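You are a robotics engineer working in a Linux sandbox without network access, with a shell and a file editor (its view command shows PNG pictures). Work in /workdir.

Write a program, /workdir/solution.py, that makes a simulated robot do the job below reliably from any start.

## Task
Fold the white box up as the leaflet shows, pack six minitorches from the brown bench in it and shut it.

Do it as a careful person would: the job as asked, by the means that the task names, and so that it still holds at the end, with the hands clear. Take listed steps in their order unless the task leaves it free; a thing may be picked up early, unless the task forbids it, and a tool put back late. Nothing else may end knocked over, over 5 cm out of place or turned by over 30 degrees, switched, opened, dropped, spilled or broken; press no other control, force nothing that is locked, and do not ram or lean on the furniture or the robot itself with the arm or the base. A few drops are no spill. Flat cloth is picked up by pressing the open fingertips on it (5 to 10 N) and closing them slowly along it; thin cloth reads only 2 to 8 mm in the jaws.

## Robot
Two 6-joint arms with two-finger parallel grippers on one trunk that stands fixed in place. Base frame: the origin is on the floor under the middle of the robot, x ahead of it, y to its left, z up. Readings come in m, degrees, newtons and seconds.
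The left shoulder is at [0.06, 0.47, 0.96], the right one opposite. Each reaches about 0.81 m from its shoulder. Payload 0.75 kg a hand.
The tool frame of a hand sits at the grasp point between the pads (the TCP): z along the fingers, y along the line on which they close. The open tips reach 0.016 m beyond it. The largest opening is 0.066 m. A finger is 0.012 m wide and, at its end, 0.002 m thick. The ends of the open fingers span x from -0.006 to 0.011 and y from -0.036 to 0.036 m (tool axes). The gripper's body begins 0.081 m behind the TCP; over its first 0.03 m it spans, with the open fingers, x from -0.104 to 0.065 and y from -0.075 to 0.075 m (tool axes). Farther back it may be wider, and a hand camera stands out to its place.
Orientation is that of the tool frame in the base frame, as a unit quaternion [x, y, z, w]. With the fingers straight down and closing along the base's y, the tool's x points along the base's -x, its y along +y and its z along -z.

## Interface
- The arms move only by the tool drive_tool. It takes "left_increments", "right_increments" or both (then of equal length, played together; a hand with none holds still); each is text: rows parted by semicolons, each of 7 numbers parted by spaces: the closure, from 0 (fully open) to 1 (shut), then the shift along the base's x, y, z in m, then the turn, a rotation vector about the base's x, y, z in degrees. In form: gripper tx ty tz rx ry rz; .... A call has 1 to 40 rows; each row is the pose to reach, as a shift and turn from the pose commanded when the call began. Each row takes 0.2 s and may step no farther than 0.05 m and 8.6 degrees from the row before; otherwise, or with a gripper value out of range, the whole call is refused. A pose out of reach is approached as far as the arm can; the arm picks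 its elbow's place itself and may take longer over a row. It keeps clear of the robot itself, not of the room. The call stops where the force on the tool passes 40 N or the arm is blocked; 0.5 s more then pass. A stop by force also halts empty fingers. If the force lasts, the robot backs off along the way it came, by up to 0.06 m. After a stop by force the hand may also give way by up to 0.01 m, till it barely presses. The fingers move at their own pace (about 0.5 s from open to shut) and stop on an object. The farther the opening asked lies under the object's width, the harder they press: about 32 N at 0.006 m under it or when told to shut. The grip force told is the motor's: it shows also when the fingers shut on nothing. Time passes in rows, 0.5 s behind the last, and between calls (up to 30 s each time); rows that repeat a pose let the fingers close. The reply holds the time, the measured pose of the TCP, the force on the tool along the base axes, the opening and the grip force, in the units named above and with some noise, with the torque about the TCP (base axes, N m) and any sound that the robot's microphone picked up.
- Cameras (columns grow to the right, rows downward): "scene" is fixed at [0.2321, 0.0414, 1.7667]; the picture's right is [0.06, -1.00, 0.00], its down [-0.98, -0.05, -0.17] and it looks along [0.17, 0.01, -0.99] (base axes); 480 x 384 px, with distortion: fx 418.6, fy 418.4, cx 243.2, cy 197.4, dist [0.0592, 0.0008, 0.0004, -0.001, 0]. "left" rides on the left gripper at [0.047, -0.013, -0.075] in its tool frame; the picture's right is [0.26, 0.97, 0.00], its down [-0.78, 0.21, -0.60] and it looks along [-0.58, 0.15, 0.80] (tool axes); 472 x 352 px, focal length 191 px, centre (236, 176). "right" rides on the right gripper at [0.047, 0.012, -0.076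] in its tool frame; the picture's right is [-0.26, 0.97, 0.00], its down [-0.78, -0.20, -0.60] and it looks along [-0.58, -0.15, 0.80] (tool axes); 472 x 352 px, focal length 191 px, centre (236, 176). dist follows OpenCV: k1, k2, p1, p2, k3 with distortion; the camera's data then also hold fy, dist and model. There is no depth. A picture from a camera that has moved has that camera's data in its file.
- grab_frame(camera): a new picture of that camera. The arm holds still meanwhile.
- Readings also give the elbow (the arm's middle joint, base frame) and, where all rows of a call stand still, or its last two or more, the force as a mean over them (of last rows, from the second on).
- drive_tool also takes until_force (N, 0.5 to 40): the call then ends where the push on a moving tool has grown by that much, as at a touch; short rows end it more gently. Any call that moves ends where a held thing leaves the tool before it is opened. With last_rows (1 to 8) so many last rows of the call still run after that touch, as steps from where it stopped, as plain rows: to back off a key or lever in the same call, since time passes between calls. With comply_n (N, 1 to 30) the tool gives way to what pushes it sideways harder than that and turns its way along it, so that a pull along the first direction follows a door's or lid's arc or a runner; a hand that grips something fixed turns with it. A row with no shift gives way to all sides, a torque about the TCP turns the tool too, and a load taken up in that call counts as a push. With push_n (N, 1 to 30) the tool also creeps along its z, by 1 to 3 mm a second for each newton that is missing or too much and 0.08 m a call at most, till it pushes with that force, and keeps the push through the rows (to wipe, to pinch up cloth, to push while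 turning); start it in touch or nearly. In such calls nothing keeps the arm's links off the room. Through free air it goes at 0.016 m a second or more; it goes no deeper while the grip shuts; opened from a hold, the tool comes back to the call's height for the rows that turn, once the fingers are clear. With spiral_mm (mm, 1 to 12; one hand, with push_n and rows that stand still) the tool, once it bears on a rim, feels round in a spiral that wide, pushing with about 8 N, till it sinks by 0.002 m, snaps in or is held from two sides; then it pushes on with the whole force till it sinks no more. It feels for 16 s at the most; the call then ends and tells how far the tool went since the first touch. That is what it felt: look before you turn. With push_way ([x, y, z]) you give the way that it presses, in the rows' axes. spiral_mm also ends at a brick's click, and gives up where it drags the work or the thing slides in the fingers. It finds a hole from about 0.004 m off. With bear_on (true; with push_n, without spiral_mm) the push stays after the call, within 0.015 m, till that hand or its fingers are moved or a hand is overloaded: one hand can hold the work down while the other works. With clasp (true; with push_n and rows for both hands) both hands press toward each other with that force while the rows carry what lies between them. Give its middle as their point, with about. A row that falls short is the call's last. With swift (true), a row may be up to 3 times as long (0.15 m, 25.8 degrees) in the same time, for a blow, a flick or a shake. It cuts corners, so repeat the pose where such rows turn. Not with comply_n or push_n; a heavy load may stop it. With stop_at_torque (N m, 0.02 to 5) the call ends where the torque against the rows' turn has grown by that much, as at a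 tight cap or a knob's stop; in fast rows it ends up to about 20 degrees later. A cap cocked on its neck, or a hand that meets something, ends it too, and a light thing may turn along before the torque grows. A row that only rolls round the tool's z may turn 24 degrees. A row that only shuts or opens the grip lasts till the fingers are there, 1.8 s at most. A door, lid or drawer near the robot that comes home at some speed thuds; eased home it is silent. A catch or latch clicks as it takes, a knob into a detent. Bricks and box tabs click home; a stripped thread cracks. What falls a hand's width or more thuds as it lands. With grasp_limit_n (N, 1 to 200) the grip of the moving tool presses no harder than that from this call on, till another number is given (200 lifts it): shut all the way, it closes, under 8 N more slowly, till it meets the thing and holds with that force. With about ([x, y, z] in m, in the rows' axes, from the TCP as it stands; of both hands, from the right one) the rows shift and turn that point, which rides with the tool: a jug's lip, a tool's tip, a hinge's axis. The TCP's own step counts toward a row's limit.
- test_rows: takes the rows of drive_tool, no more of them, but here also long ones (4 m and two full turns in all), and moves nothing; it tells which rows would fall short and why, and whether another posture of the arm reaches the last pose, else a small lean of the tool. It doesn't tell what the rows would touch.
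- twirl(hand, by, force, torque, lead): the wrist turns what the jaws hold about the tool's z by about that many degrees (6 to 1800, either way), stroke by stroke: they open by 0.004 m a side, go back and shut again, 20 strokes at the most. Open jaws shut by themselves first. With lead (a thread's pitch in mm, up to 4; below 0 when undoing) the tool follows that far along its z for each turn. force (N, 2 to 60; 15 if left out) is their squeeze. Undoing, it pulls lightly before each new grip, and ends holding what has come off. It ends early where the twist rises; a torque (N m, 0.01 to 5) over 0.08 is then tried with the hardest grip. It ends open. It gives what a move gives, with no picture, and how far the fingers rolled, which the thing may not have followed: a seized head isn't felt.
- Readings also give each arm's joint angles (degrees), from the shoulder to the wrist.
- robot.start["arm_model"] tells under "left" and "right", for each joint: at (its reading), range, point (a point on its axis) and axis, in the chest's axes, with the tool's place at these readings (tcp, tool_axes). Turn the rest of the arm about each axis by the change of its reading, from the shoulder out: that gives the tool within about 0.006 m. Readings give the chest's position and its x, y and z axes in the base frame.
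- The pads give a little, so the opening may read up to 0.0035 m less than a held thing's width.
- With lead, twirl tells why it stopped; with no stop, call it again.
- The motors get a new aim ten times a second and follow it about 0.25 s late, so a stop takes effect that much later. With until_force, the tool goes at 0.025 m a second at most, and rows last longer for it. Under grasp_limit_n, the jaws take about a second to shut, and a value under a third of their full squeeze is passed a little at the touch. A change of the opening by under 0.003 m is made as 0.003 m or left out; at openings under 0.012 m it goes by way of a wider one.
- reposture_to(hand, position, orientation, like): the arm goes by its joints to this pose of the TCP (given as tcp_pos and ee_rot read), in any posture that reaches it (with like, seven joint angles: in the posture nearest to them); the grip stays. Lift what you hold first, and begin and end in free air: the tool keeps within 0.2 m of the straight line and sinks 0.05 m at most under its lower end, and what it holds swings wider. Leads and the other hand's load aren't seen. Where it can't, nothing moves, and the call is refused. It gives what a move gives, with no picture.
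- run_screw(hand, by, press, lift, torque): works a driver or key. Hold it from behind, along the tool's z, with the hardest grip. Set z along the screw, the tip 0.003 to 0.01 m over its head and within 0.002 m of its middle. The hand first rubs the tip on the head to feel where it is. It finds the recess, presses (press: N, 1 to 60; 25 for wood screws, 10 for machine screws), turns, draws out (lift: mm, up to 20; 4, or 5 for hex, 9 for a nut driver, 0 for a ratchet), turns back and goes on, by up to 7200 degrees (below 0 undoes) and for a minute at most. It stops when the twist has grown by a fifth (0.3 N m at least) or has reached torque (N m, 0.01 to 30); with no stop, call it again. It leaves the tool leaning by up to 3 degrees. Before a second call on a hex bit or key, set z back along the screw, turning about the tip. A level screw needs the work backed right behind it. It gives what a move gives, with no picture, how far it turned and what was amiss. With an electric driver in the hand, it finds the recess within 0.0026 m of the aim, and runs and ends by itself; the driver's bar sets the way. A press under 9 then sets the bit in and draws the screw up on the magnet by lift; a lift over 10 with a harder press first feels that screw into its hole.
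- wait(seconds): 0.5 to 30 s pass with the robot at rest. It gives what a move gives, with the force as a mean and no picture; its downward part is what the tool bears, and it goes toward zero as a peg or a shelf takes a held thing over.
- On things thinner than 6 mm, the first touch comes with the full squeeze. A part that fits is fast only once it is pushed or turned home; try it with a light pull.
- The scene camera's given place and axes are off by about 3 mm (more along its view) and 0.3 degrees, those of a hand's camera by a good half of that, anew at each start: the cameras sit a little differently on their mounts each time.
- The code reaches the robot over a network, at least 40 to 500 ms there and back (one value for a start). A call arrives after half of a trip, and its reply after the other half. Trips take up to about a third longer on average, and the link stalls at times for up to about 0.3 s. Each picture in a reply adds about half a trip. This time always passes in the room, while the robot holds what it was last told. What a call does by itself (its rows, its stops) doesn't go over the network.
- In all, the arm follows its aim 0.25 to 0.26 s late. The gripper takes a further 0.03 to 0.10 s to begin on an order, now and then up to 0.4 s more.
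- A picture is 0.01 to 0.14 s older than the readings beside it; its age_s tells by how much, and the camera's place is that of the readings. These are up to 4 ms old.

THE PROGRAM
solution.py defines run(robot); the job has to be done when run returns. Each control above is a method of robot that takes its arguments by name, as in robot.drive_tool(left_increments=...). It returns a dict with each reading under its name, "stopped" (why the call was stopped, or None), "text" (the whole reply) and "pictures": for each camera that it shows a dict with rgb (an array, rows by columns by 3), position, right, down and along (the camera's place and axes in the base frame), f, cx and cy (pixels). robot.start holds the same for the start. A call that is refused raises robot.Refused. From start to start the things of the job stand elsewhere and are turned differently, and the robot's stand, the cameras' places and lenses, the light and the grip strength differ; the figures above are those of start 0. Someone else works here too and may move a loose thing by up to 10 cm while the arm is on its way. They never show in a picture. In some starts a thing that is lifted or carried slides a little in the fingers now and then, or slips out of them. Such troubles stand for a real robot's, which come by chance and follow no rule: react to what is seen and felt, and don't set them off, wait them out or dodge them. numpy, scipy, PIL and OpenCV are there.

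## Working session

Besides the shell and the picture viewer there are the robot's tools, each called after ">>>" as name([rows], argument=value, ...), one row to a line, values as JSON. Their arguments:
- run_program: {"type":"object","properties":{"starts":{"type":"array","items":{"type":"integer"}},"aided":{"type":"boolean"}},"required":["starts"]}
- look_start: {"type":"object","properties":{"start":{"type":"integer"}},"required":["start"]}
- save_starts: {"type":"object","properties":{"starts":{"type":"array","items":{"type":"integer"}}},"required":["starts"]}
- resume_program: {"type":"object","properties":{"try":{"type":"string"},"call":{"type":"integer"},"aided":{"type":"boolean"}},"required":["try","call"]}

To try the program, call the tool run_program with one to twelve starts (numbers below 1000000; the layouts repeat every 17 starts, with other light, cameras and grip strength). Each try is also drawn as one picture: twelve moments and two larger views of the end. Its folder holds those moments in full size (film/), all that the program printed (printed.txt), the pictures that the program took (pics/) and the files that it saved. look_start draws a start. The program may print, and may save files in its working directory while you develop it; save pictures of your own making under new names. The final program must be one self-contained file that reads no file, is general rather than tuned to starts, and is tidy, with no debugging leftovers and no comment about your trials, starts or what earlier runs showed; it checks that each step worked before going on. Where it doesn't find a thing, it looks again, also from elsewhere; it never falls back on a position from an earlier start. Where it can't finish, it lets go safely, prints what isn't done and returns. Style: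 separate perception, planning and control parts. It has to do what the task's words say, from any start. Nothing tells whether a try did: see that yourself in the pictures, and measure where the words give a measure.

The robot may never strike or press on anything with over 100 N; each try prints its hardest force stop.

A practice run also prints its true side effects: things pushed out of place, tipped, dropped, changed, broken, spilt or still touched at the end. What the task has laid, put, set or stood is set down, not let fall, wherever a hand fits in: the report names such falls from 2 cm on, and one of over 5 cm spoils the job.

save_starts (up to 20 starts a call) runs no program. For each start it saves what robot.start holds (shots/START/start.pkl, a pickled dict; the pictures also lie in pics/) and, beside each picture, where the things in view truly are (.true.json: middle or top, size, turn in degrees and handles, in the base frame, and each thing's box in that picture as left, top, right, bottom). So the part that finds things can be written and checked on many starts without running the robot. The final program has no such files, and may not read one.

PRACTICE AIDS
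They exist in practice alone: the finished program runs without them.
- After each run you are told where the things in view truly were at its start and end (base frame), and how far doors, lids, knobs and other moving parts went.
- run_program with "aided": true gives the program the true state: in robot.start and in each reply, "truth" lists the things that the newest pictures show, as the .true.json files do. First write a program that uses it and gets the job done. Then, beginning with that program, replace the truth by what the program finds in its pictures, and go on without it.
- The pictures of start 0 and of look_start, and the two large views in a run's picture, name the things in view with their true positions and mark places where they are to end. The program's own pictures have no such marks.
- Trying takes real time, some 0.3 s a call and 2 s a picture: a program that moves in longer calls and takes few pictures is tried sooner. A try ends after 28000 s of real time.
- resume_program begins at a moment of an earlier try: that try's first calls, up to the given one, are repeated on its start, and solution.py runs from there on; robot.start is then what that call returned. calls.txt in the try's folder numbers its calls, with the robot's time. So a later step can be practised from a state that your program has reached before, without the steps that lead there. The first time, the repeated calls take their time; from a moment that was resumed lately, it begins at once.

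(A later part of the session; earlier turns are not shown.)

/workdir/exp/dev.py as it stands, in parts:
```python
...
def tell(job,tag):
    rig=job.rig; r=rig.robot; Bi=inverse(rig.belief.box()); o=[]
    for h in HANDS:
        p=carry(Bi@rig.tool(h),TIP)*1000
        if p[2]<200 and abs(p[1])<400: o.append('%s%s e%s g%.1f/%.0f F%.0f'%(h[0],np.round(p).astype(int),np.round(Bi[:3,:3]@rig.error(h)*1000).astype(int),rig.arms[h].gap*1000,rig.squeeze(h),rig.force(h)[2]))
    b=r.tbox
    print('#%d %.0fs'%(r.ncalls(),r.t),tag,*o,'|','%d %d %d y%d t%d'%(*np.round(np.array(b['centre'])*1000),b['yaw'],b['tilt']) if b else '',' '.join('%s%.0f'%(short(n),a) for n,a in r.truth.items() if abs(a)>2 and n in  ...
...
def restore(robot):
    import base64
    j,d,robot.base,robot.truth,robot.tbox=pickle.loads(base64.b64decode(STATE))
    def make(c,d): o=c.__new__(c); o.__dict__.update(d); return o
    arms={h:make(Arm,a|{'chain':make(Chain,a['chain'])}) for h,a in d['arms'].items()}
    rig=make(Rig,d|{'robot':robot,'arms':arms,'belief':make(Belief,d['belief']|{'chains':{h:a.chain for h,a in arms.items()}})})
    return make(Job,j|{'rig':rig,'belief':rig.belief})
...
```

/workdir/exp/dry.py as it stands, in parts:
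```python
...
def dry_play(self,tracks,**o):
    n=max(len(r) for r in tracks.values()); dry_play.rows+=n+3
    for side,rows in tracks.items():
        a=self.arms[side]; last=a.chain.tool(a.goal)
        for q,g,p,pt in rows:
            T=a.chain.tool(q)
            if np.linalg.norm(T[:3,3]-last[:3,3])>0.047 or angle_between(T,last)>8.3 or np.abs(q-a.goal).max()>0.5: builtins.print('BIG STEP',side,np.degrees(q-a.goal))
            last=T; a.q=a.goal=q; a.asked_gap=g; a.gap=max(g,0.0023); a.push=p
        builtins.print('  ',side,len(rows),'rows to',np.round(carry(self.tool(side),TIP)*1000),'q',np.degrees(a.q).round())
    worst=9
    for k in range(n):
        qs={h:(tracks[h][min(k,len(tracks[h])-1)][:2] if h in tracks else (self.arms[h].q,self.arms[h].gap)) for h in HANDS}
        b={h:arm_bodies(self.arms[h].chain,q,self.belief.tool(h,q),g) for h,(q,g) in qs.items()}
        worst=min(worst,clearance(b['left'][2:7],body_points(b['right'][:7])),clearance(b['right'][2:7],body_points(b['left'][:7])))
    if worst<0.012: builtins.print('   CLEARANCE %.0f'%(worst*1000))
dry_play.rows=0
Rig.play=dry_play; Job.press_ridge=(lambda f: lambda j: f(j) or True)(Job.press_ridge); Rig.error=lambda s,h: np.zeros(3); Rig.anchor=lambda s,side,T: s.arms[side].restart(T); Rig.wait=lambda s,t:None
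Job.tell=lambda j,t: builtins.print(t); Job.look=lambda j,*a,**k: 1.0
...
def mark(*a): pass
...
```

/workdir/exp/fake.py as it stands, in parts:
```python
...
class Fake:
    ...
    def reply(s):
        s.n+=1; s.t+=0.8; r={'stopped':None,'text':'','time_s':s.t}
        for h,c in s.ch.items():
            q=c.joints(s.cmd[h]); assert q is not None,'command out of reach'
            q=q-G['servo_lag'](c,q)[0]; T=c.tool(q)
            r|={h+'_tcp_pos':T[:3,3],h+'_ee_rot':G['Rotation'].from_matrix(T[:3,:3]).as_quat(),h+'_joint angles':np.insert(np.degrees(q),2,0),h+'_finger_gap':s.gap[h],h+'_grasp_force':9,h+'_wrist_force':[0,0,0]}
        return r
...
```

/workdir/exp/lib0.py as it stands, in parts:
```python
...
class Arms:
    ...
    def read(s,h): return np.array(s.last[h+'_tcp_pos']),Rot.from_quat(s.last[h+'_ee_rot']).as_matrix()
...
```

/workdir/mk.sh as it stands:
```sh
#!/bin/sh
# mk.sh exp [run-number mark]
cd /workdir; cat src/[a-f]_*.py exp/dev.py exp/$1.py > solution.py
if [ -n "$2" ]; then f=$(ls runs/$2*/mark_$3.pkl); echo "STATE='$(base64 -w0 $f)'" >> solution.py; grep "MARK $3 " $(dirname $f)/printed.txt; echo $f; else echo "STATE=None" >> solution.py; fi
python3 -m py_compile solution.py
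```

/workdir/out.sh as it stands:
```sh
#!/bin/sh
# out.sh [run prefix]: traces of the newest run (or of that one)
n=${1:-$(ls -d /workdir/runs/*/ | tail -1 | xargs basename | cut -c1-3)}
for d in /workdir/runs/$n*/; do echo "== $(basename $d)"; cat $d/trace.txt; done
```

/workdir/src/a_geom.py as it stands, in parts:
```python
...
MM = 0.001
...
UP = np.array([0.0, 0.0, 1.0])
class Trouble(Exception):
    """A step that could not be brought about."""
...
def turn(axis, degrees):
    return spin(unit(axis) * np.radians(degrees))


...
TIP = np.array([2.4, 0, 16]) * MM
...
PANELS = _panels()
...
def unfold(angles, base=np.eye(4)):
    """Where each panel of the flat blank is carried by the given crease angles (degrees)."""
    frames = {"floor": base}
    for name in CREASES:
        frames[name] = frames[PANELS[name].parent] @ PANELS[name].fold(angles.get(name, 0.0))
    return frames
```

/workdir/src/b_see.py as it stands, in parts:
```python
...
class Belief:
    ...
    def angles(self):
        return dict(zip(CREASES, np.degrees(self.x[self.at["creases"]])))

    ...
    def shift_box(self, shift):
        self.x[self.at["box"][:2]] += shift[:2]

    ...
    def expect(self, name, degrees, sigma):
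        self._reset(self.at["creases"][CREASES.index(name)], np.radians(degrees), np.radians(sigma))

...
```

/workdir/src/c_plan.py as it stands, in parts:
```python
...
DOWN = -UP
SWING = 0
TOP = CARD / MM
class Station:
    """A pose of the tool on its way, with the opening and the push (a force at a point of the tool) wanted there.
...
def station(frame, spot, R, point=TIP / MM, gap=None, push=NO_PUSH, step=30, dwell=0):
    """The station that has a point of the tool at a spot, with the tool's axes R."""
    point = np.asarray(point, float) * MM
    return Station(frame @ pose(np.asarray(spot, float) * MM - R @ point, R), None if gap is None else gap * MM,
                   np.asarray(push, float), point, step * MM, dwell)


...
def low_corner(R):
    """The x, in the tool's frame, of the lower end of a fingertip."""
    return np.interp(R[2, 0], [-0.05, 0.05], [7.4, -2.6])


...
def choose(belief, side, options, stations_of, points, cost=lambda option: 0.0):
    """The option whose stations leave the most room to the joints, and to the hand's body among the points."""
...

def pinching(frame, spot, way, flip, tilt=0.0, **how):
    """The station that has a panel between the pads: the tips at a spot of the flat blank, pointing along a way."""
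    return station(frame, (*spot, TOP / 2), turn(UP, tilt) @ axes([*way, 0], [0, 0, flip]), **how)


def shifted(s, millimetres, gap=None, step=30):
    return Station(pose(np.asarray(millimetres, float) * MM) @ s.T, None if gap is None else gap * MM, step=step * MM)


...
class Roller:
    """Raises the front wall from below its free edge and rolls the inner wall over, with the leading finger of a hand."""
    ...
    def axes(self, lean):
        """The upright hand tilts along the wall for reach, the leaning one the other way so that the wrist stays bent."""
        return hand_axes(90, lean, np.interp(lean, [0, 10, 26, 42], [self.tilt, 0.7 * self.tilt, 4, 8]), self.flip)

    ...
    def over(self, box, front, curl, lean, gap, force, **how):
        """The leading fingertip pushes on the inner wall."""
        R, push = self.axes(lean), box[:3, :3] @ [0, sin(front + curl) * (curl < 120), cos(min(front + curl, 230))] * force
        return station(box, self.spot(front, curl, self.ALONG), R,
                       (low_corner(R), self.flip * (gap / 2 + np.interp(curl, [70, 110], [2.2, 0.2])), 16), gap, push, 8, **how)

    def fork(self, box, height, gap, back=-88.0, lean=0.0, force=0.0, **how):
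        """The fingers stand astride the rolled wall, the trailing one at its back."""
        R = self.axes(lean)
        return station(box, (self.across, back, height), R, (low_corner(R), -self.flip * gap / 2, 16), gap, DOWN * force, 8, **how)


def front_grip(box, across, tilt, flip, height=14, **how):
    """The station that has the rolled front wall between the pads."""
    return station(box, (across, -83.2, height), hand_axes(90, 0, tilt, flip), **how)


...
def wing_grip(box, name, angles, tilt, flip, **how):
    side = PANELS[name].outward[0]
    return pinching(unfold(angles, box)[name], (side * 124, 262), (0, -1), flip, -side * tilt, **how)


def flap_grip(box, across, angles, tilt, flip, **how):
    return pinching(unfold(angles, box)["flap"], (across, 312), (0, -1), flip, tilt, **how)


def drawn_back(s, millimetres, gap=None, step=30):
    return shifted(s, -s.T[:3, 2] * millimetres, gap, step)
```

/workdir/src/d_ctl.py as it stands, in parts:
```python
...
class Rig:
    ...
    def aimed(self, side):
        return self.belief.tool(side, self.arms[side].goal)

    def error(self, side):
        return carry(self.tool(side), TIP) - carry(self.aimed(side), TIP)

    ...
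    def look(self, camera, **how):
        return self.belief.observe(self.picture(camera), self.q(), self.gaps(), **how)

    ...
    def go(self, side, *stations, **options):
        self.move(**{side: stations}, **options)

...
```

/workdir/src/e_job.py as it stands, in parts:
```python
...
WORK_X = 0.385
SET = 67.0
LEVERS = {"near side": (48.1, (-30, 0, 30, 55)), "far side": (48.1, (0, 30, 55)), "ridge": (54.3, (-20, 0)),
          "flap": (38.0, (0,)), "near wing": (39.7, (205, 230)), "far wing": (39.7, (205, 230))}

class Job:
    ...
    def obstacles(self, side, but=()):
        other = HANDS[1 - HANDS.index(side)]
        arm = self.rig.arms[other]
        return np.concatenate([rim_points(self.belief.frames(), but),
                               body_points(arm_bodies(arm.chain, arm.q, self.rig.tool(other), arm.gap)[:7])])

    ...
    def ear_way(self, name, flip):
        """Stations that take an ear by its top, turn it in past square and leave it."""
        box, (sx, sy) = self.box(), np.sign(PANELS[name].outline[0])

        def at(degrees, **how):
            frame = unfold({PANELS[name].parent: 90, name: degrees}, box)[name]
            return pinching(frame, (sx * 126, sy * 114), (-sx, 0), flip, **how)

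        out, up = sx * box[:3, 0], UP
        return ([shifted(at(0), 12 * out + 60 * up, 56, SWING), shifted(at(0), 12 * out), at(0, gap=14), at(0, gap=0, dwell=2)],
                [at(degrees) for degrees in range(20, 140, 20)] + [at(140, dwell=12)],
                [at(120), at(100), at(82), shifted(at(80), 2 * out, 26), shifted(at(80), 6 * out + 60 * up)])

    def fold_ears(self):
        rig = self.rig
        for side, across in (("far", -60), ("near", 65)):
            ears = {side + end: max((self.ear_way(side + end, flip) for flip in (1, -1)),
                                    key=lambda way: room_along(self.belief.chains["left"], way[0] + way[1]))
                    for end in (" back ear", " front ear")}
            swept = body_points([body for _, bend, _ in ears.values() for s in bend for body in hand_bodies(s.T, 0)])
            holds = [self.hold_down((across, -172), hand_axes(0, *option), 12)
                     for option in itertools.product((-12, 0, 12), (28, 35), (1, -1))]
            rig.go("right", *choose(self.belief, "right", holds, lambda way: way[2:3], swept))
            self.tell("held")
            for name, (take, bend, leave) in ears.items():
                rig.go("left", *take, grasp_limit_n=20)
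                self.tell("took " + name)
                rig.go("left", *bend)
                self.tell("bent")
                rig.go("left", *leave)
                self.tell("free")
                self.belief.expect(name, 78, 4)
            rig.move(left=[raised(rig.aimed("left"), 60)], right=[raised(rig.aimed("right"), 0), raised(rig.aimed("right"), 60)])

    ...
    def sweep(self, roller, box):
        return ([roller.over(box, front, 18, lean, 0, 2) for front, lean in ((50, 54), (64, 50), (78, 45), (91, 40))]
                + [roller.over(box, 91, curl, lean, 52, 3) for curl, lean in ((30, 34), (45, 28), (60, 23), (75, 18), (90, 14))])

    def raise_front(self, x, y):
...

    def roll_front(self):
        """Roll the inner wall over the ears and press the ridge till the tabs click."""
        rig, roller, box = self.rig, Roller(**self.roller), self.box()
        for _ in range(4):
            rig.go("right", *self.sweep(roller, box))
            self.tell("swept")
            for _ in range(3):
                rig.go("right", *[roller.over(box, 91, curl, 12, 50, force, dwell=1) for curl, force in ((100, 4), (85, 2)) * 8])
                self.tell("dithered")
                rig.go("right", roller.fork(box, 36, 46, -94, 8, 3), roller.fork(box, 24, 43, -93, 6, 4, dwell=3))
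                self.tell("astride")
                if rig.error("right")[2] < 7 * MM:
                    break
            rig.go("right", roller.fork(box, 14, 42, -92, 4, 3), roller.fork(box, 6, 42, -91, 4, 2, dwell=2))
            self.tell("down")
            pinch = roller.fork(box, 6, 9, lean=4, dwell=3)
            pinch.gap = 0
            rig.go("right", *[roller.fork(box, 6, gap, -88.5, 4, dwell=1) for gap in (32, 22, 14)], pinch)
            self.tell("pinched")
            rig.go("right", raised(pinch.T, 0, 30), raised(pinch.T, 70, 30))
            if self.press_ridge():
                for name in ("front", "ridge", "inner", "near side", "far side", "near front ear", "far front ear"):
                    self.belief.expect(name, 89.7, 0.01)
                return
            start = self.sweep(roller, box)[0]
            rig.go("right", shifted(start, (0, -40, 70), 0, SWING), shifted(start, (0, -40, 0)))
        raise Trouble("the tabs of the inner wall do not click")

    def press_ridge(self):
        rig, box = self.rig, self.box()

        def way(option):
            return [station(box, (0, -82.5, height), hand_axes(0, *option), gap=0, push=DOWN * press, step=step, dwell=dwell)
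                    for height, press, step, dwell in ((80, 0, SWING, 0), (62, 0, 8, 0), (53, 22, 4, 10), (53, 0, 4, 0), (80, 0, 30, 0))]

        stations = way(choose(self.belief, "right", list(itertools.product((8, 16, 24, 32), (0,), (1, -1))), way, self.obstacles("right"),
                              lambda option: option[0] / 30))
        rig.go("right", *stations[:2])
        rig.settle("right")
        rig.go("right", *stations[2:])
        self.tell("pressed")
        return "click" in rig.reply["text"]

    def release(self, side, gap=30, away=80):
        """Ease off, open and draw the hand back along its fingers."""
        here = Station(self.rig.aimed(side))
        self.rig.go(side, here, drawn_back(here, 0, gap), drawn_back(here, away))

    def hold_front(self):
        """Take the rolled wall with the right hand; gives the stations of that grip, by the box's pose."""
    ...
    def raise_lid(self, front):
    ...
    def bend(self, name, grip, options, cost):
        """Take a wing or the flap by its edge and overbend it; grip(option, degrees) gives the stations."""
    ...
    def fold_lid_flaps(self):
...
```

```bash
cd /workdir && ./out.sh | sed 's/l\[[^r]*r\[/r[/'
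```

```text
== 045_start0
#105 309s down r[ -8 -84   7] e[-3 -1 -1] g8.4/29 F15 | 338 125 741 y0 t0 NS88 NFE90 front90 ridge74 inner106 FS91 FBE78 FFE90
#106 311s up r[ -6 -84  24] e[-1 -1  0] g14.8/0 F-5 | 338 125 741 y0 t0 NFE90 front90 ridge75 inner104 FS90 FBE78 FFE90
#107 313s repinch r[ -6 -84  24] e[-1 -1  0] g9.0/13 F1 | 338 125 742 y0 t0 NFE90 front90 ridge75 inner105 FS90 FBE78 FFE90
   #108 SAYS ['heard: click, click']
#108 315s slide r[ -8 -85   7] e[ -3  -2 -12] g9.2/13 F14 | 338 125 741 y0 t0 NS89 NFE90 front90 ridge82 inner98 FS90 FBE77 FFE90
#109 317s slide r[ -9 -85   6] e[-3 -2 -7] g9.0/13 F20 | 338 125 741 y0 t0 NS89 NFE90 front90 ridge82 inner98 FS90 FBE77 FFE90
#110 318s slide r[ -9 -85   6] e[-3 -2 -1] g9.0/13 F27 | 338 125 741 y0 t0 NS89 NFE90 front90 ridge82 inner98 FS90 FBE77 FFE90
#111 319s down r[ -8 -85   6] e[-3 -2 -1] g8.7/12 F6 | 338 125 741 y0 t0 NS89 NFE90 front90 ridge82 inner98 FS90 FBE77 FFE90
#112 321s up r[ -6 -84  24] e[0 0 0] g14.8/0 F-5 | 338 125 741 y0 t0 NFE90 front90 ridge81 inner98 FS90 FBE77 FFE90
#113 323s repinch r[ -6 -85  23] e[ 0 -2  0] g9.0/20 F-0 | 338 124 742 y0 t0 NFE90 front90 ridge82 inner99 FS90 FBE77 FFE90
#114 325s slide r[ -6 -85  18] e[-1 -2 -1] g9.0/20 F23 | 338 124 741 y0 t0 NFE90 front90 ridge82 inner99 FS90 FBE77 FFE90
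#115 327s slide r[ -7 -86   6] e[-2 -2 -7] g9.0/11 F20 | 337 124 741 y0 t0 NS89 NFE90 front90 ridge82 inner98 FS90 FBE77 FFE90
#116 328s slide r[ -7 -86   6] e[-2 -2 -1] g9.0/12 F25 | 337 124 741 y0 t0 NS89 NFE90 front90 ridge82 inner98 FS90 FBE77 FFE90
#117 330s down r[ -7 -86   6] e[-2 -2 -1] g8.7/12 F5 | 337 124 741 y0 t0 NFE90 front90 ridge82 inner98 FS90 FBE77 FFE90
#118 332s up r[ -7 -84  24] e[-1  0  0] g14.8/0 F-5 | 337 124 741 y0 t0 NFE90 front90 ridge82 inner98 FS90 FBE77 FFE90
#119 334s repinch r[ -7 -85  24] e[-2 -2  1] g9.0/18 F-0 | 337 124 742 y0 t0 NFE90 front90 ridge82 inner98 FS90 FBE77 FFE90
#120 336s slide r[ -7 -85  14] e[-1 -2 -6] g9.0/19 F20 | 337 124 741 y0 t0 NFE90 front90 ridge82 inner98 FS90 FBE77 FFE90
#121 337s slide r[ -7 -85   7] e[-2 -2 -6] g9.0/19 F21 | 337 124 741 y0 t0 NFE90 front90 ridge82 inner98 FS90 FBE77 FFE90
#122 338s slide r[ -7 -85   7] e[-2 -2 -1] g8.7/18 F28 | 337 124 741 y0 t0 NFE90 front90 ridge82 inner98 FS90 FBE77 FFE90
#124 342s off r[-27 -84  84] e[ 0  0 -1] g29.7/0 F-4 | 337 124 741 y0 t0 NFE90 front90 ridge82 inner97 FS90 FBE77 FFE90
```

```bash
cd /workdir && python3 - <<'E'
s=open('src/e_job.py').read()
a=s.index('    def roll_front(self):'); b=s.index('    def press_ridge(self):')
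s=s[:a]+'''    def roll_front(self):
        """Roll the inner wall over the ears and down inside; a rocking finger lets the ears spring home."""
        rig, roller, box = self.rig, Roller(**self.roller), self.box()
        rig.go("right", *self.sweep(roller, box))
        self.tell("swept")
        for _ in range(4):
            rig.go("right", *[roller.over(box, 91, curl, 12, 50, force, dwell=1) for curl, force in ((100, 4), (85, 2)) * 8])
            self.tell("dithered")
            rig.go("right", roller.fork(box, 36, 46, -94, 8, 3), roller.fork(box, 24, 43, -93, 6, 4, dwell=3))
            self.tell("astride")
            if rig.error("right")[2] < 9 * MM:
                break
        else:
            raise Trouble("the inner wall is jammed on an ear")
        rig.go("right", roller.fork(box, 14, 42, -92, 4, 3), roller.fork(box, 6, 42, -91, 4, 2, dwell=2))
        self.tell("down")
        rig.go("right", *[roller.fork(box, 6, gap, -88.5, 5, dwell=1) for gap in (32, 22, 14)], roller.pinch(box, 6, 6, dwell=3),
               grasp_limit_n=200)
        self.tell("pinched")
        for _ in range(4):
            rig.go("right", roller.pinch(box, 6, 0, 12, dwell=1), roller.pinch(box, 6), roller.pinch(box, 6, gap=15, dwell=1),
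                   roller.pinch(box, 22, 3, gap=15))
            heard = rig.reply["text"]
            rig.go("right", roller.pinch(box, 22, 3, dwell=4), roller.pinch(box, 18, 0, 22, dwell=1), roller.pinch(box, 8, -3, 22),
                   grasp_limit_n=14)
            self.tell("slid")
            if "click" in heard + rig.reply["text"]:
                break
        else:
            raise Trouble("the tabs of the inner wall do not click")
        rig.go("right", roller.pinch(box, 6))
        self.belief.shift_box(box[:3, 1] * np.clip(rig.error("right") @ box[:3, 1], -4 * MM, 4 * MM))
        self.release("right", 30, 70)
        for name in ("front", "ridge", "inner", "near side", "far side", "near front ear", "far front ear"):
            self.belief.expect(name, 89.7, 0.01)
        self.press_ridge()

'''+s[b:]
s=s.replace('''        self.tell("pressed")
        return "click" in rig.reply["text"]
''','''        self.tell("pressed")
''')
open('src/e_job.py','w').write(s)
s=open('src/c_plan.py').read()
s=s.replace('''

def front_grip(''','''
    def pinch(self, box, height, lean=0.0, force=0.0, gap=0, **how):
        """The fingers are round the rolled wall."""
        R = self.axes(lean)
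        return station(box, (self.across, -83.5, height), R, (low_corner(R), 0, 16), gap, DOWN * force, 8, **how)


def front_grip(''').replace("**how)\n\n\n    def pinch","**how)\n\n    def pinch")
open('src/c_plan.py','w').write(s)
E
sed -i 's/Job.press_ridge=(lambda f: lambda j: f(j) or True)(Job.press_ridge); //' exp/dry.py; sed -i 's/^    n=max(len(r) for r in tracks.values()); dry_play.rows+=n+3/    n=max(len(r) for r in tracks.values()); dry_play.rows+=n+3; self.reply["text"]="click"/' exp/dry.py
./mk.sh e19 037 raised; python3 exp/dry.py 2>&1 | grep -E "BIG|CLEAR|Error|Trouble|time"
```

```text
MARK raised 98
runs/037_start0/mark_raised.pkl
time 122 s
```

>>> resume_program(try="037_start0", call=98, aided=true)

```text
start 0: the program ran to its end; ended at 360 s after 23 calls; force stops 0; side effects: sample box front is still touched; sample box inner is still touched; picture: runs/046_start0/film.png
truly, at the start (base frame, m): white box middle [0.453, 0.084, 0.741], turned 4.0 degrees; minitorch middle [0.413, -0.22, 0.749], turned 10.0 degrees; white box inside top [0.453, 0.086, 0.743], turned 4.0 degrees; minitorch middle [0.619, -0.194, 0.749], turned 16.0 degrees; minitorch middle [0.356, -0.164, 0.749], turned -7.0 degrees; minitorch middle [0.314, -0.24, 0.749], turned 4.0 degrees; minitorch middle [0.605, -0.136, 0.749], turned -3.0 degrees; minitorch middle [0.457, -0.165, 0.749], turned -4.0 degrees; white box left side middle [0.328, 0.075, 0.741], turned to 0.0 degrees (shut 90.0, open 0.0); white box left back ear middle [0.32, 0.184, 0.741], turned to 0.0 degrees (shut 90.0, open 0.0); white box left front ear middle [0.336, -0.038, 0.741], turned to -0.0 degrees (shut 90.0, open 0.0); white box back wall middle [0.445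, 0.194, 0.741], turned to -0.0 degrees (shut 90.0, open 0.0); white box front wall middle [0.462, -0.026, 0.741], turned to -0.0 degrees (shut 90.0, open 0.0); white box left lid wing middle [0.321, 0.294, 0.741], turned to 0.0 degrees (shut 90.0, open 0.0); white box wall top middle [0.464, -0.054, 0.741], turned to -0.0 degrees (shut 90.0, open 0.0); white box inner wall middle [0.466, -0.081, 0.741], turned to -0.0 degrees (shut 90.0, open 0.0)
truly, at the end (base frame, m): white box middle [0.342, 0.122, 0.742], turned -2.0 degrees; minitorch middle [0.413, -0.22, 0.749], turned 10.0 degrees; white box inside top [0.342, 0.123, 0.744], turned -2.0 degrees; minitorch middle [0.619, -0.194, 0.749], turned 16.0 degrees; minitorch middle [0.356, -0.164, 0.749], turned -7.0 degrees; minitorch middle [0.314, -0.24, 0.749], turned 4.0 degrees; minitorch middle [0.605, -0.136, 0.749], turned -3.0 degrees; minitorch middle [0.457, -0.165, 0.749], turned -4.0 degrees; white box inner wall middle [0.34, 0.041, 0.766], turned to 91.0 degrees (shut 90.0, open 0.0); white box front wall middle [0.339, 0.035, 0.766], turned to 90.0 degrees (shut 90.0, open 0.0); white box wall top middle [0.339, 0.038, 0.79], turned to 89.6 degrees (shut 90.0, open 0.0); white box left side middle [0.24, 0.124, 0.766], turned to 89.2 degrees (shut 90.0, open 0.0); white box right side middle [0.444, 0.118, 0.766], turned to 89.4 degrees (shut 90.0, open 0.0); white box left back ear middle [0.269, 0.213, 0.767], turned to 77.0 degrees (shut 90.0, open 0.0); white box back wall middle [0.345, 0.232, 0.742], turned to -1.9 degrees (shut 90.0, open 0.0); white box right back ear middle [0.42, 0.208, 0.767], turned to 77.7 degrees (shut 90.0, open 0.0)
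truly, parts that move: white box left side turns from 90 (shut) to 0 (open) degrees: 0 at the start, 0 to 89.9 on the way, 89.2 at the end; white box left back ear turns from 90 (shut) to 0 (open) degrees: 0 at the start, 0 to 77 on the way, 77 at the end; white box left front ear turns from 90 (shut) to 0 (open) degrees: -0 at the start, -0 to 133.7 on the way, 89.6 at the end; white box back wall turns from 90 (shut) to 0 (open) degrees: -0 at the start, -1.9 to 0.2 on the way, -1.9 at the end; white box front wall turns from 90 (shut) to 0 (open) degrees: -0 at the start, -0 to 91.6 on the way, 90 at the end; white box left lid wing turns from 90 (shut) to 0 (open) degrees: 0 at the start, 0 to 0 on the way, 0 at the end; white box wall top turns from 90 (shut) to 0 (open) degrees: -0 at the start, -0 to 94.4 on the way, 89.6 at the end; white box inner wall turns from 90 (shut) to 0 (open) degrees: -0 at the start, -0 to 109.7 on the way, 91 at the end
MARK rolled 112
MARK lid 120
TROUBLE the left hand finds no way to its work
```

```bash
cd /workdir && ./out.sh | sed -E 's/ (NS|NFE|front|FS|FFE)(8[89]|9[01])\b//g'
```

```text
== 046_start0
#99 290s swept l[101  35  15] e[4 3 1] g2.0/26 F18 r[-12 -70  51] e[-7  2  6] g51.5/0 F13 | 339 127 741 y0 t0 NFE134 front92 ridge72 inner12 FBE78 FFE115
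#101 301s dithered l[101  35  15] e[4 3 1] g2.0/25 F18 r[ -8 -71  54] e[-3  1  3] g49.0/0 F-3 | 339 127 741 y0 t0 front83 ridge84 inner7 FBE78
#102 303s astride l[101  35  15] e[4 3 1] g2.0/26 F19 r[ -7 -71  32] e[-1  1  4] g43.4/1 F8 | 339 127 741 y0 t0 front86 ridge87 inner39 FBE78
#103 305s down l[101  35  15] e[4 3 1] g2.0/26 F18 r[ -8 -67  12] e[-3  3  3] g43.4/1 F5 | 339 127 741 y0 t0 ridge94 inner40 FBE78
#104 308s pinched l[101  35  15] e[4 3 1] g2.0/25 F18 r[ -8 -82   9] e[-3  1  2] g9.2/24 F-0 | 338 127 742 y-1 t0 ridge70 inner110 FBE78
   #106 SAYS ['heard: click, click']
#106 316s slid l[100  34  15] e[3 2 1] g2.0/25 F18 r[ -7 -84   6] e[-2 -1 -3] g9.0/13 F24 | 338 125 741 y0 t0 ridge81 inner100 FBE77
#112 331s pressed l[100  35  15] e[3 1 1] g2.0/26 F17 r[  1 -83  79] e[ 1 -1 -1] g0.0/17 F-6 | 338 125 741 y0 t0 ridge89 inner90 FBE77
MARK rolled 112
#113 337s front held l[100  35  15] e[3 1 1] g2.0/25 F18 r[-39 -83  14] e[1 0 0] g8.4/32 F4 | 338 125 741 y0 t0 ridge90 inner91 FBE77
#114 340s left off l[100  36  95] e[3 2 1] g30.0/0 F-6 r[-39 -83  14] e[1 1 0] g8.4/32 F3 | 339 125 741 y-1 t0 ridge90 inner91 FBE77
#115 345s tipped l[  1 323 152] e[1 0 0] g63.8/0 F-3 r[-40 -86  15] e[0 0 1] g8.4/32 F-4 | 338 122 761 y-1 t13 ridge90 inner91
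#116 347s under l[  2 293  34] e[2 0 1] g63.8/0 F-6 r[-40 -87  15] e[0 0 1] g8.4/32 F-4 | 339 121 760 y-1 t13 ridge90 inner91 lid-4
#117 349s level l[ -1 289  69] e[-1  1 -1] g64.1/1 F-7 r[-38 -86  14] e[ 2 -3  0] g8.4/32 F15 | 342 122 742 y-1 t1 ridge90 inner91 lid7
#118 356s up r[-38 -86  14] e[ 2 -3  0] g8.4/32 F13 | 342 122 742 y-2 t0 NBE77 ridge90 inner91
#119 359s left r[-38 -86  14] e[ 2 -2  0] g8.4/32 F14 | 342 122 742 y-2 t0 NBE77 ridge90 inner91
  see left 0.79 [340.9 124.3] -1.9 back8(2) lid4(3) NBE80(4) FBE80(4)
MARK lid 120
  see scene 0.52 [340.2 123.8] -2.1 back7(2) lid6(3) NBE80(4) FBE80(4)
TROUBLE the left hand finds no way to its work
```

```bash
cd /workdir && python3 - <<'E'
s=open('src/e_job.py').read()
s=s.replace('''        def at(degrees, **how):
            frame = unfold({PANELS[name].parent: 90, name: degrees}, box)[name]
            return pinching(frame, (sx * 126, sy * 114), (-sx, 0), flip, **how)
''','''        height, along, most, rest = EARS[name.split()[1]]

        def at(degrees, **how):
            frame = unfold({PANELS[name].parent: 90, name: degrees}, box)[name]
            return pinching(frame, (sx * height, sy * along), (-sx, 0), flip, **how)
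''')
s=s.replace('''                [at(degrees) for degrees in range(20, 140, 20)] + [at(140, dwell=12)],
                [at(120), at(100), at(82), shifted(at(80), 2 * out, 26), shifted(at(80), 6 * out + 60 * up)])''','''                [at(degrees) for degrees in range(20, most, 20)] + [at(most, dwell=12)],
                [*[at(degrees) for degrees in range(most - 20, rest + 10, -20)], at(rest + 4), shifted(at(rest + 2), 2 * out, 26),
                 shifted(at(rest + 2), 6 * out + 60 * up)])''')
s=s.replace("self.belief.expect(name, 78, 4)","self.belief.expect(name, EARS[name.split()[1]][-1], 4)")
s=s.replace("SET = 67.0\n","SET = 67.0\nEARS = {\"front\": (126, 114, 140, 78), \"back\": (130, 123, 165, 89)}\n")
s=s.replace('''np.sign(PANELS[name].outline[0])

        height''','''np.sign(PANELS[name].outline[0])
        height''')
open('src/e_job.py','w').write(s)
E
cat > exp/e22.py <<'E'
def main(robot):
    job=restore(robot); rig=job.rig; B=job.belief
    for a in rig.arms.values(): a.point=TIP
    job.look('scene'); job.fold_ears(); mark(job,'ears')
    job.look('scene'); job.raise_front(0.335,0.125)
    job.roll_front(); mark(job,'rolled')
    front=job.hold_front(); job.release('left'); job.tell('left off')
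    job.raise_lid(front); job.look('left'); mark(job,'lid')
    job.fold_lid_flaps(); mark(job,'flaps')
E
cat exp/e12.py; ./mk.sh e22 028 sides; python3 exp/dry.py 2>&1 | grep -E "BIG|CLEAR|Error|Trouble|time"
```

```text
def main(robot):
    job=restore(robot) if STATE else None
    if job is None:
        job=begin(robot); job.belief.place_box(0.337,0.222,0); job.belief.expect('near side',65,2); job.belief.expect('far side',68,2)
    rig=job.rig
    lever=job.plan_lever('far side'); box=job.box()
    job.look('scene'); box=job.box()
    rig.go('left',lever.at(box,0,40,0,70,4,step=SWING),lever.at(box,0,40,0,3,4),lever.at(box,0,3,0,1,1.5,gap=0,dwell=3))
    job.carry_box(lever,WORK_X,0.22); job.let_go(lever); mark(job,'sides')
    job.fold_ears(); mark(job,'ears')
    job.look('scene')
MARK sides 76
runs/028_start0/mark_sides.pkl
time 224 s
```

>>> resume_program(try="028_start0", call=76, aided=true)

```text
start 0: the program ran to its end; ended at 428 s after 65 calls; force stops 0; side effects: sample box front is still touched; sample box inner is still touched; picture: runs/047_start0/film.png
truly, at the start (base frame, m): white box middle [0.453, 0.084, 0.741], turned 4.0 degrees; minitorch middle [0.413, -0.22, 0.749], turned 10.0 degrees; white box inside top [0.453, 0.086, 0.743], turned 4.0 degrees; minitorch middle [0.619, -0.194, 0.749], turned 16.0 degrees; minitorch middle [0.356, -0.164, 0.749], turned -7.0 degrees; minitorch middle [0.314, -0.24, 0.749], turned 4.0 degrees; minitorch middle [0.605, -0.136, 0.749], turned -3.0 degrees; minitorch middle [0.457, -0.165, 0.749], turned -4.0 degrees; white box left side middle [0.328, 0.075, 0.741], turned to 0.0 degrees (shut 90.0, open 0.0); white box left back ear middle [0.32, 0.184, 0.741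], turned to 0.0 degrees (shut 90.0, open 0.0); white box left front ear middle [0.336, -0.038, 0.741], turned to -0.0 degrees (shut 90.0, open 0.0); white box back wall middle [0.445, 0.194, 0.741], turned to -0.0 degrees (shut 90.0, open 0.0); white box front wall middle [0.462, -0.026, 0.741], turned to -0.0 degrees (shut 90.0, open 0.0); white box left lid wing middle [0.321, 0.294, 0.741], turned to 0.0 degrees (shut 90.0, open 0.0); white box wall top middle [0.464, -0.054, 0.741], turned to -0.0 degrees (shut 90.0, open 0.0); white box inner wall middle [0.466, -0.081, 0.741], turned to -0.0 degrees (shut 90.0, open 0.0)
truly, at the end (base frame, m): white box middle [0.342, 0.121, 0.741], turned -2.0 degrees; minitorch middle [0.413, -0.22, 0.749], turned 10.0 degrees; white box inside top [0.342, 0.123, 0.743], turned -2.0 degrees; minitorch middle [0.619, -0.194, 0.749], turned 16.0 degrees; minitorch middle [0.356, -0.164, 0.749], turned -7.0 degrees; minitorch middle [0.314, -0.24, 0.749], turned 4.0 degrees; minitorch middle [0.605, -0.136, 0.749], turned -3.0 degrees; minitorch middle [0.457, -0.165, 0.749], turned -4.0 degrees; white box inner wall middle [0.339, 0.041, 0.766], turned to 91.6 degrees (shut 90.0, open 0.0); white box front wall middle [0.339, 0.035, 0.766], turned to 89.7 degrees (shut 90.0, open 0.0); white box wall top middle [0.339, 0.038, 0.79], turned to 89.1 degrees (shut 90.0, open 0.0); white box lid flap middle [0.349, 0.353, 0.903], turned to 70.5 degrees (shut 90.0, open 0.0); white box left side middle [0.24, 0.125, 0.766], turned to 89.1 degrees (shut 90.0, open 0.0); white box lid middle [0.347, 0.304, 0.828], turned to 7.7 degrees (shut 90.0, open 0.0); white box right side middle [0.443, 0.118, 0.766], turned to 89.9 degrees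 (shut 90.0, open 0.0); white box right lid wing middle [0.45, 0.291, 0.843], turned to 70.2 degrees (shut 90.0, open 0.0)
truly, parts that move: white box left side turns from 90 (shut) to 0 (open) degrees: 0 at the start, 0 to 115.9 on the way, 89.1 at the end; white box left back ear turns from 90 (shut) to 0 (open) degrees: 0 at the start, 0 to 159.8 on the way, 90.9 at the end; white box left front ear turns from 90 (shut) to 0 (open) degrees: -0 at the start, -0.5 to 138.8 on the way, 89.6 at the end; white box back wall turns from 90 (shut) to 0 (open) degrees: -0 at the start, -0.7 to 2 on the way, 0.2 at the end; white box front wall turns from 90 (shut) to 0 (open) degrees: -0 at the start, -1.1 to 91.6 on the way, 89.7 at the end; white box left lid wing turns from 90 (shut) to 0 (open) degrees: 0 at the start, 0 to 127.9 on the way, 70.2 at the end; white box wall top turns from 90 (shut) to 0 (open) degrees: -0 at the start, -0.2 to 89.1 on the way, 89.1 at the end; white box inner wall turns from 90 (shut) to 0 (open) degrees: -0 at the start, -0 to 109.6 on the way, 91.6 at the end
MARK ears 95
MARK raised 101
MARK rolled 115
MARK lid 123
MARK flaps 141
```

```bash
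cd /workdir && ./out.sh | sed -E 's/ (NS|NFE|front|FS|FFE|ridge|inner)(8[89]|9[01])\b//g'
```

```text
== 047_start0
  see scene 0.75 [383.7 219.4] -0.2 NS67(1) FS72(1)
#78 184s held l[122   0  85] e[ 3 -1  3] g39.8/0 F-5 r[ -60 -173    7] e[ 0 -1  2] g0.0/25 F17 | 383 218 742 y0 t0 NS65 FS69
#79 189s took far back ear l[101 124  32] e[0 1 2] g2.0/20 F-1 r[ -60 -173    7] e[ 0 -1  2] g0.0/25 F16 | 383 218 742 y0 t0
#81 199s bent l[89 41 32] e[-2 -3  2] g2.5/22 F4 r[ -60 -173    7] e[ 0 -1  2] g0.0/25 F16 | 384 218 742 y0 t0 FBE161
#82 204s free l[66 82 90] e[-1  0  0] g25.5/0 F-6 r[ -60 -173    7] e[ 0 -1  2] g0.0/25 F17 | 384 218 742 y0 t0 FS69 FBE92
#83 210s took far front ear l[ 103 -113   28] e[1 1 2] g2.2/20 F-0 r[ -60 -173    7] e[ 0 -1  2] g0.0/25 F18 | 384 218 742 y0 t0 NS65 FBE92
#84 219s bent l[ 82 -61  29] e[ 1 -1  3] g2.2/20 F2 r[ -60 -173    7] e[ 0 -1  2] g0.0/25 F17 | 381 219 742 y1 t0 NS65 FBE92 FFE140
#85 223s free l[ 76 -88  85] e[0 0 0] g26.3/0 F-5 r[ -60 -173    7] e[ 0 -1  2] g0.0/25 F18 | 381 219 742 y1 t0 NS65 FS69 FBE92 FFE78
#87 228s held l[ 77 -88 148] e[0 0 2] g26.3/0 F-6 r[  65 -173    7] e[ 0 -1  2] g0.0/25 F17 | 381 219 742 y1 t0 NS65 FS69 FBE92 FFE78
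#88 234s took near back ear l[-104  124   29] e[-3  1 -1] g2.2/20 F2 r[  65 -173    7] e[ 0 -1  2] g0.0/25 F16 | 381 219 742 y1 t0 FFE78
#90 244s bent l[-88  44  31] e[3 0 1] g2.8/22 F-6 r[  65 -173    7] e[ 0 -1  2] g0.0/25 F16 | 384 220 743 y0 t0 NS86 NBE160 FFE78
#91 249s free l[-68  83  90] e[-1  1  0] g26.3/0 F-5 r[  65 -173    7] e[ 0 -1  2] g0.0/24 F16 | 383 220 742 y0 t0 NS66 NBE91 FBE92 FFE78
#92 256s took near front ear l[-102 -115   27] e[ 0 -1  2] g2.2/20 F3 r[  65 -173    7] e[ 0 -1  2] g0.0/25 F17 | 383 220 742 y0 t0 NBE91 FS69 FFE78
#93 265s bent l[-81 -59  27] e[1 0 2] g2.2/20 F-3 r[  65 -173    7] e[ 0 -1  2] g0.0/25 F16 | 383 220 742 y0 t0 NBE91 NFE139 FFE78
#94 269s free l[-77 -88  86] e[0 0 0] g26.0/0 F-6 r[  65 -173    7] e[ 0 -1  2] g0.0/26 F16 | 383 220 742 y0 t0 NS66 NBE91 NFE77 FS69 FFE78
MARK ears 95
  see scene 0.87 [383.8 219.3] -0.1 NS67(1) NFE78(4) NBE89(4) FS72(1) FFE79(4) FBE91(3)
{'across': -10, 'tilt': -16, 'flip': 1}
#97 278s gripped l[102  35  16] e[1 0 3] g1.7/32 F1 r[  21 -205   78] e[-1  0  1] g0.0/25 F-6 | 384 219 742 y0 t0 NFE77 FBE92 FFE78
#98 280s lifted l[83 35 89] e[1 0 0] g2.0/32 F-3 r[  20 -207   22] e[-1 -2  0] g0.0/25 F6 | 376 218 782 y1 t19 NFE77 FS92 FBE92 FFE78
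#99 282s under l[83 35 90] e[1 0 1] g2.0/32 F-2 r[  15 -180   44] e[-1 -2 -1] g0.0/26 F-8 | 376 218 782 y1 t20 NFE77 front5 ridge3 inner3 FBE92 FFE78
#100 286s dragged l[ 57 -55  19] e[5 4 2] g2.2/32 F4 r[ -20 -246   56] e[-3  2  0] g0.0/25 F-9 | 338 128 745 y0 t2 NFE77 front29 ridge11 inner9 FBE92 FFE81
#101 288s raised l[101  35  16] e[4 2 2] g2.0/32 F19 r[  24 -154   57] e[-3  1  1] g0.0/25 F-9 | 338 126 741 y0 t0 NFE77 front35 ridge9 inner8 FBE92 FFE86
MARK raised 101
#102 294s swept l[101  35  16] e[4 2 2] g2.0/32 F20 r[-12 -70  51] e[-7  2  6] g50.7/0 F12 | 338 127 741 y0 t0 NS81 NFE134 front92 ridge72 inner12 FBE92 FFE117
#104 305s dithered l[101  35  16] e[4 2 2] g2.0/32 F20 r[ -8 -72  52] e[-2  0  2] g49.0/0 F-3 | 338 127 741 y0 t0 front81 ridge84 inner11 FBE92
#105 307s astride l[101  35  16] e[4 2 2] g2.0/32 F20 r[ -6 -70  31] e[-1  2  4] g43.4/0 F8 | 338 127 741 y0 t0 front85 ridge83 inner43 FBE92
#106 309s down l[101  35  16] e[4 2 2] g1.7/32 F19 r[ -8 -67  11] e[-3  3  2] g41.2/1 F5 | 338 127 741 y0 t0 front87 inner48 FBE92
#107 312s pinched l[101  35  16] e[4 2 2] g2.0/32 F19 r[ -9 -81   9] e[-3  2  2] g9.0/32 F-6 | 338 127 743 y0 t1 ridge70 inner110 FBE92
   #109 SAYS ['heard: click, click']
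#109 318s slid l[101  33  16] e[3 1 2] g1.7/32 F18 r[ -7 -84   7] e[-1 -1 -3] g9.0/12 F23 | 337 125 741 y0 t0 ridge80 inner100 FBE92
#115 333s pressed l[101  34  16] e[3 1 2] g1.7/32 F19 r[ -2 -81  80] e[-2  2  0] g0.0/25 F-5 | 337 125 741 y0 t0 FBE92
MARK rolled 115
#116 339s front held l[101  34  16] e[3 1 2] g1.7/32 F18 r[-39 -83  16] e[1 0 2] g8.4/32 F3 | 337 125 741 y0 t0 inner92 FBE92
#117 342s left off l[101  35  95] e[3 1 1] g29.7/0 F-6 r[-39 -83  16] e[1 0 2] g8.4/32 F4 | 338 125 741 y0 t0 inner92 FBE92
#118 346s tipped l[  2 322 152] e[2 0 1] g63.8/0 F-2 r[-40 -87  16] e[0 0 2] g8.4/32 F-3 | 338 122 761 y-1 t13 inner92
#119 349s under l[  1 293  34] e[1 0 1] g63.8/0 F-6 r[-40 -87  16] e[0 0 2] g8.4/31 F-4 | 338 121 760 y-1 t13 inner92 lid-4
#120 350s level l[ -1 289  69] e[-1  1  0] g63.8/0 F-8 r[-37 -85  16] e[ 3 -2  2] g8.4/32 F14 | 342 122 742 y-2 t1 inner92 lid7
#121 357s up r[-37 -86  16] e[ 3 -2  2] g8.4/32 F15 | 342 121 743 y-2 t1 inner92 flap2 lid23
#122 360s left r[-37 -85  15] e[ 3 -2  1] g8.4/32 F15 | 342 121 741 y-2 t0 inner92
  see left 0.86 [339.4 124.2] -1.4 back40(1) lid7(1) NBE80(4) FBE80(4)
MARK lid 123
  see scene 0.47 [340.9 124. ] -2.1 back38(1) lid8(1) NBE80(4) FBE80(4)
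#125 370s took far wing l[124 213 122] e[ 0  0 -1] g1.7/32 F3 r[-36 -85  15] e[ 2 -2  1] g8.4/32 F14 | 342 121 741 y-2 t0 inner92 lid8
#127 380s bent l[ 80 199 137] e[0 1 0] g2.0/32 F-2 r[-36 -85  15] e[ 2 -2  1] g8.4/32 F14 | 341 122 742 y-1 t0 inner92 flap-9 lid6 FW128
#129 385s free l[110 223 192] e[-2 -1 -1] g23.8/0 F-5 r[-37 -85  15] e[ 2 -2  1] g8.4/32 F14 | 342 122 741 y-2 t0 inner92 FW70
  see scene 0.54 [340.5 124.2] -2.2 back38(1) lid8(1) NBE80(4) FBE80(4) FW74(1)
#131 393s took near wing l[-124  212  124] e[0 0 1] g1.7/32 F5 r[-36 -85  15] e[ 2 -2  1] g8.4/32 F14 | 342 122 741 y-2 t0 inner92 lid6
#133 403s bent l[-81 198 138] e[-1  1  0] g2.0/32 F0 r[-36 -85  15] e[ 2 -2  1] g8.4/32 F14 | 342 121 741 y-2 t0 NW128 inner92 flap-16 lid8
#135 408s free l[-112  228  190] e[-2 -1  0] g23.8/0 F-6 r[-36 -85  15] e[ 2 -2  1] g8.4/32 F15 | 342 121 741 y-2 t0 NW70 inner92 flap-4
  see scene 0.59 [340.4 124.2] -2.2 back38(1) lid8(1) NBE80(4) NW69(5) FBE80(4) FW74(1)
#137 415s took flap l[ -2 249 157] e[-2  1 -1] g2.0/32 F2 r[-36 -85  15] e[ 2 -2  1] g8.4/32 F14 | 342 121 741 y-2 t0 inner92 lid7 FW70
#138 423s bent l[ -1 243 126] e[-1 -3 -1] g2.0/32 F4 r[-36 -85  15] e[ 2 -2  1] g8.4/32 F14 | 342 121 741 y-2 t0 inner92 flap128 lid8 FW70
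#140 427s free r[-36 -85  15] e[ 2 -2  1] g8.4/32 F14 | 342 121 741 y-2 t0 inner92 flap70 lid8
  see scene 0.43 [340.4 124.2] -2.2 back38(1) lid8(1) flap69(5) NBE80(4) NW69(5) FBE80(4) FW74(1)
MARK flaps 141
```

```bash
cd /workdir && cat >> src/c_plan.py <<'E'


def clamp_way(box, name, angles, tilt, flip):
    """Stations that push a raised wing or flap over with one finger and squeeze it flat against the lid."""
    panel, lid = PANELS[name], unfold(angles, box)["lid"]
    middle = panel.hinge / MM + (np.array([0, 258, 0]) if "wing" in name else np.array([0, -4, 0]))
    R = turn(UP, -tilt * panel.outward[0]) @ axes([0, -1, 0], [0, 0, flip])

    def at(beyond, behind, gap, **how):
        return station(lid, middle + beyond * panel.outward + UP * (max(gap, 5) / 2 - behind - TOP / 2), R, gap=gap, **{"step": 8, **how})

    return ([drawn_back(at(42, 7, 38), 50, 38, SWING), at(42, 7, 38, step=20), at(6, 7, 38), at(-6, 3, 31), at(-16, 1, 24), at(-23, 0, 14),
             at(-25, 0, 0, dwell=18)], [at(-23, 0, 14), at(-16, 1, 24), at(-6, 3, 31), at(6, 7, 38), at(30, 7, 44), drawn_back(at(30, 7, 44), 50)])
E
cat > exp/e23.py <<'E'
def main(robot):
    job=restore(robot); rig=job.rig; B=job.belief
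    hold=Station(rig.aimed('right'),push=22*DOWN); rig.go('right',hold)
    for name in ('far wing','near wing','flap'):
        job.look('scene'); box,rest=job.box(),B.angles()
        if name=='flap':
            job.bend("flap", lambda option,degrees,**how: flap_grip(box,0,{**rest,'flap':degrees*0.85},*option,**how), list(itertools.product((0, 10, 20), (1, -1))), lambda option: option[0] / 40)
        else:
            job.bend(name, lambda option, degrees, **how: wing_grip(box, name, {**rest, name: degrees*0.9}, *option, **how),list(itertools.product((10, 16, 22), (1, -1))), lambda option: abs(option[0] - 16) / 20)
        o=choose(B,'left',list(itertools.product((10,16,22),(1,-1))),lambda o: clamp_way(box,name,rest,*o)[0],job.obstacles('left'),lambda o:abs(o[0]-16)/20)
        on,off=clamp_way(box,name,rest,*o)
        rig.go('left',*on[:2]); job.tell('by')
        for s in on[2:]:
            rig.go('left',s,grasp_limit_n=14); job.tell('clamp')
        rig.go('left',*off); job.tell('off'); B.expect(name,95,8)
    job.look('scene'); mark(job,'flaps')
E
./mk.sh e23 047 lid; python3 exp/dry.py 2>&1 | grep -E "BIG|CLEAR|Error|Trouble|time"
```

```text
MARK lid 123
runs/047_start0/mark_lid.pkl
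   CLEARANCE 9
time 110 s
```

>>> resume_program(try="047_start0", call=123, aided=true)

```text
start 0: the program ran to its end; ended at 479 s after 39 calls; force stops 0; side effects: sample box front is still touched; sample box inner is still touched; picture: runs/048_start0/film.png
truly, at the start (base frame, m): white box middle [0.453, 0.084, 0.741], turned 4.0 degrees; minitorch middle [0.413, -0.22, 0.749], turned 10.0 degrees; white box inside top [0.453, 0.086, 0.743], turned 4.0 degrees; minitorch middle [0.619, -0.194, 0.749], turned 16.0 degrees; minitorch middle [0.356, -0.164, 0.749], turned -7.0 degrees; minitorch middle [0.314, -0.24, 0.749], turned 4.0 degrees; minitorch middle [0.605, -0.136, 0.749], turned -3.0 degrees; minitorch middle [0.457, -0.165, 0.749], turned -4.0 degrees; white box left side middle [0.328, 0.075, 0.741], turned to 0.0 degrees (shut 90.0, open 0.0); white box left back ear middle [0.32, 0.184, 0.741], turned to 0.0 degrees (shut 90.0, open 0.0); white box left front ear middle [0.336, -0.038, 0.741], turned to -0.0 degrees (shut 90.0, open 0.0); white box back wall middle [0.445, 0.194, 0.741], turned to -0.0 degrees (shut 90.0, open 0.0); white box front wall middle [0.462, -0.026, 0.741], turned to -0.0 degrees (shut 90.0, open 0.0); white box left lid wing middle [0.321, 0.294, 0.741], turned to 0.0 degrees (shut 90.0, open 0.0); white box wall top middle [0.464, -0.054, 0.741], turned to -0.0 degrees (shut 90.0, open 0.0); white box inner wall middle [0.466, -0.081, 0.741], turned to -0.0 degrees (shut 90.0, open 0.0)
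truly, at the end (base frame, m): white box middle [0.34, 0.121, 0.741], turned -2.0 degrees; minitorch middle [0.413, -0.22, 0.749], turned 10.0 degrees; white box inside top [0.34, 0.122, 0.743], turned -2.0 degrees; minitorch middle [0.619, -0.194, 0.749], turned 16.0 degrees; minitorch middle [0.356, -0.164, 0.749], turned -7.0 degrees; minitorch middle [0.314, -0.24, 0.749], turned 4.0 degrees; minitorch middle [0.605, -0.136, 0.749], turned -3.0 degrees; minitorch middle [0.457, -0.165, 0.749], turned -4.0 degrees; white box inner wall middle [0.338, 0.041, 0.766], turned to 91.2 degrees (shut 90.0, open 0.0); white box front wall middle [0.338, 0.034, 0.766], turned to 90.2 degrees (shut 90.0, open 0.0); white box wall top middle [0.338, 0.038, 0.79], turned to 89.5 degrees (shut 90.0, open 0.0); white box left side middle [0.238, 0.124, 0.766], turned to 89.2 degrees (shut 90.0, open 0.0); white box lid flap middle [0.349, 0.418, 0.831], turned to -1.4 degrees (shut 90.0, open 0.0); white box right side middle [0.442, 0.118, 0.766], turned to 89.7 degrees (shut 90.0, open 0.0); white box left back ear middle [0.268, 0.206, 0.766], turned to 90.8 degrees (shut 90.0, open 0.0); white box lid middle [0.346, 0.323, 0.797], turned to -15.2 degrees (shut 90.0, open 0.0)
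truly, parts that move: white box left side turns from 90 (shut) to 0 (open) degrees: 0 at the start, 0 to 90.5 on the way, 89.2 at the end; white box left back ear turns from 90 (shut) to 0 (open) degrees: 0 at the start, 0 to 159.8 on the way, 90.8 at the end; white box left front ear turns from 90 (shut) to 0 (open) degrees: -0 at the start, -0.5 to 138.8 on the way, 89.6 at the end; white box back wall turns from 90 (shut) to 0 (open) degrees: -0 at the start, -0.7 to 39.1 on the way, 35.1 at the end; white box front wall turns from 90 (shut) to 0 (open) degrees: -0 at the start, -1.1 to 91.6 on the way, 90.2 at the end; white box left lid wing turns from 90 (shut) to 0 (open) degrees: 0 at the start, -2.9 to 114.2 on the way, 62.6 at the end; white box wall top turns from 90 (shut) to 0 (open) degrees: -0 at the start, -0.2 to 89.5 on the way, 89.5 at the end; white box inner wall turns from 90 (shut) to 0 (open) degrees: -0 at the start, -0 to 109.6 on the way, 91.2 at the end
MARK flaps 162
```

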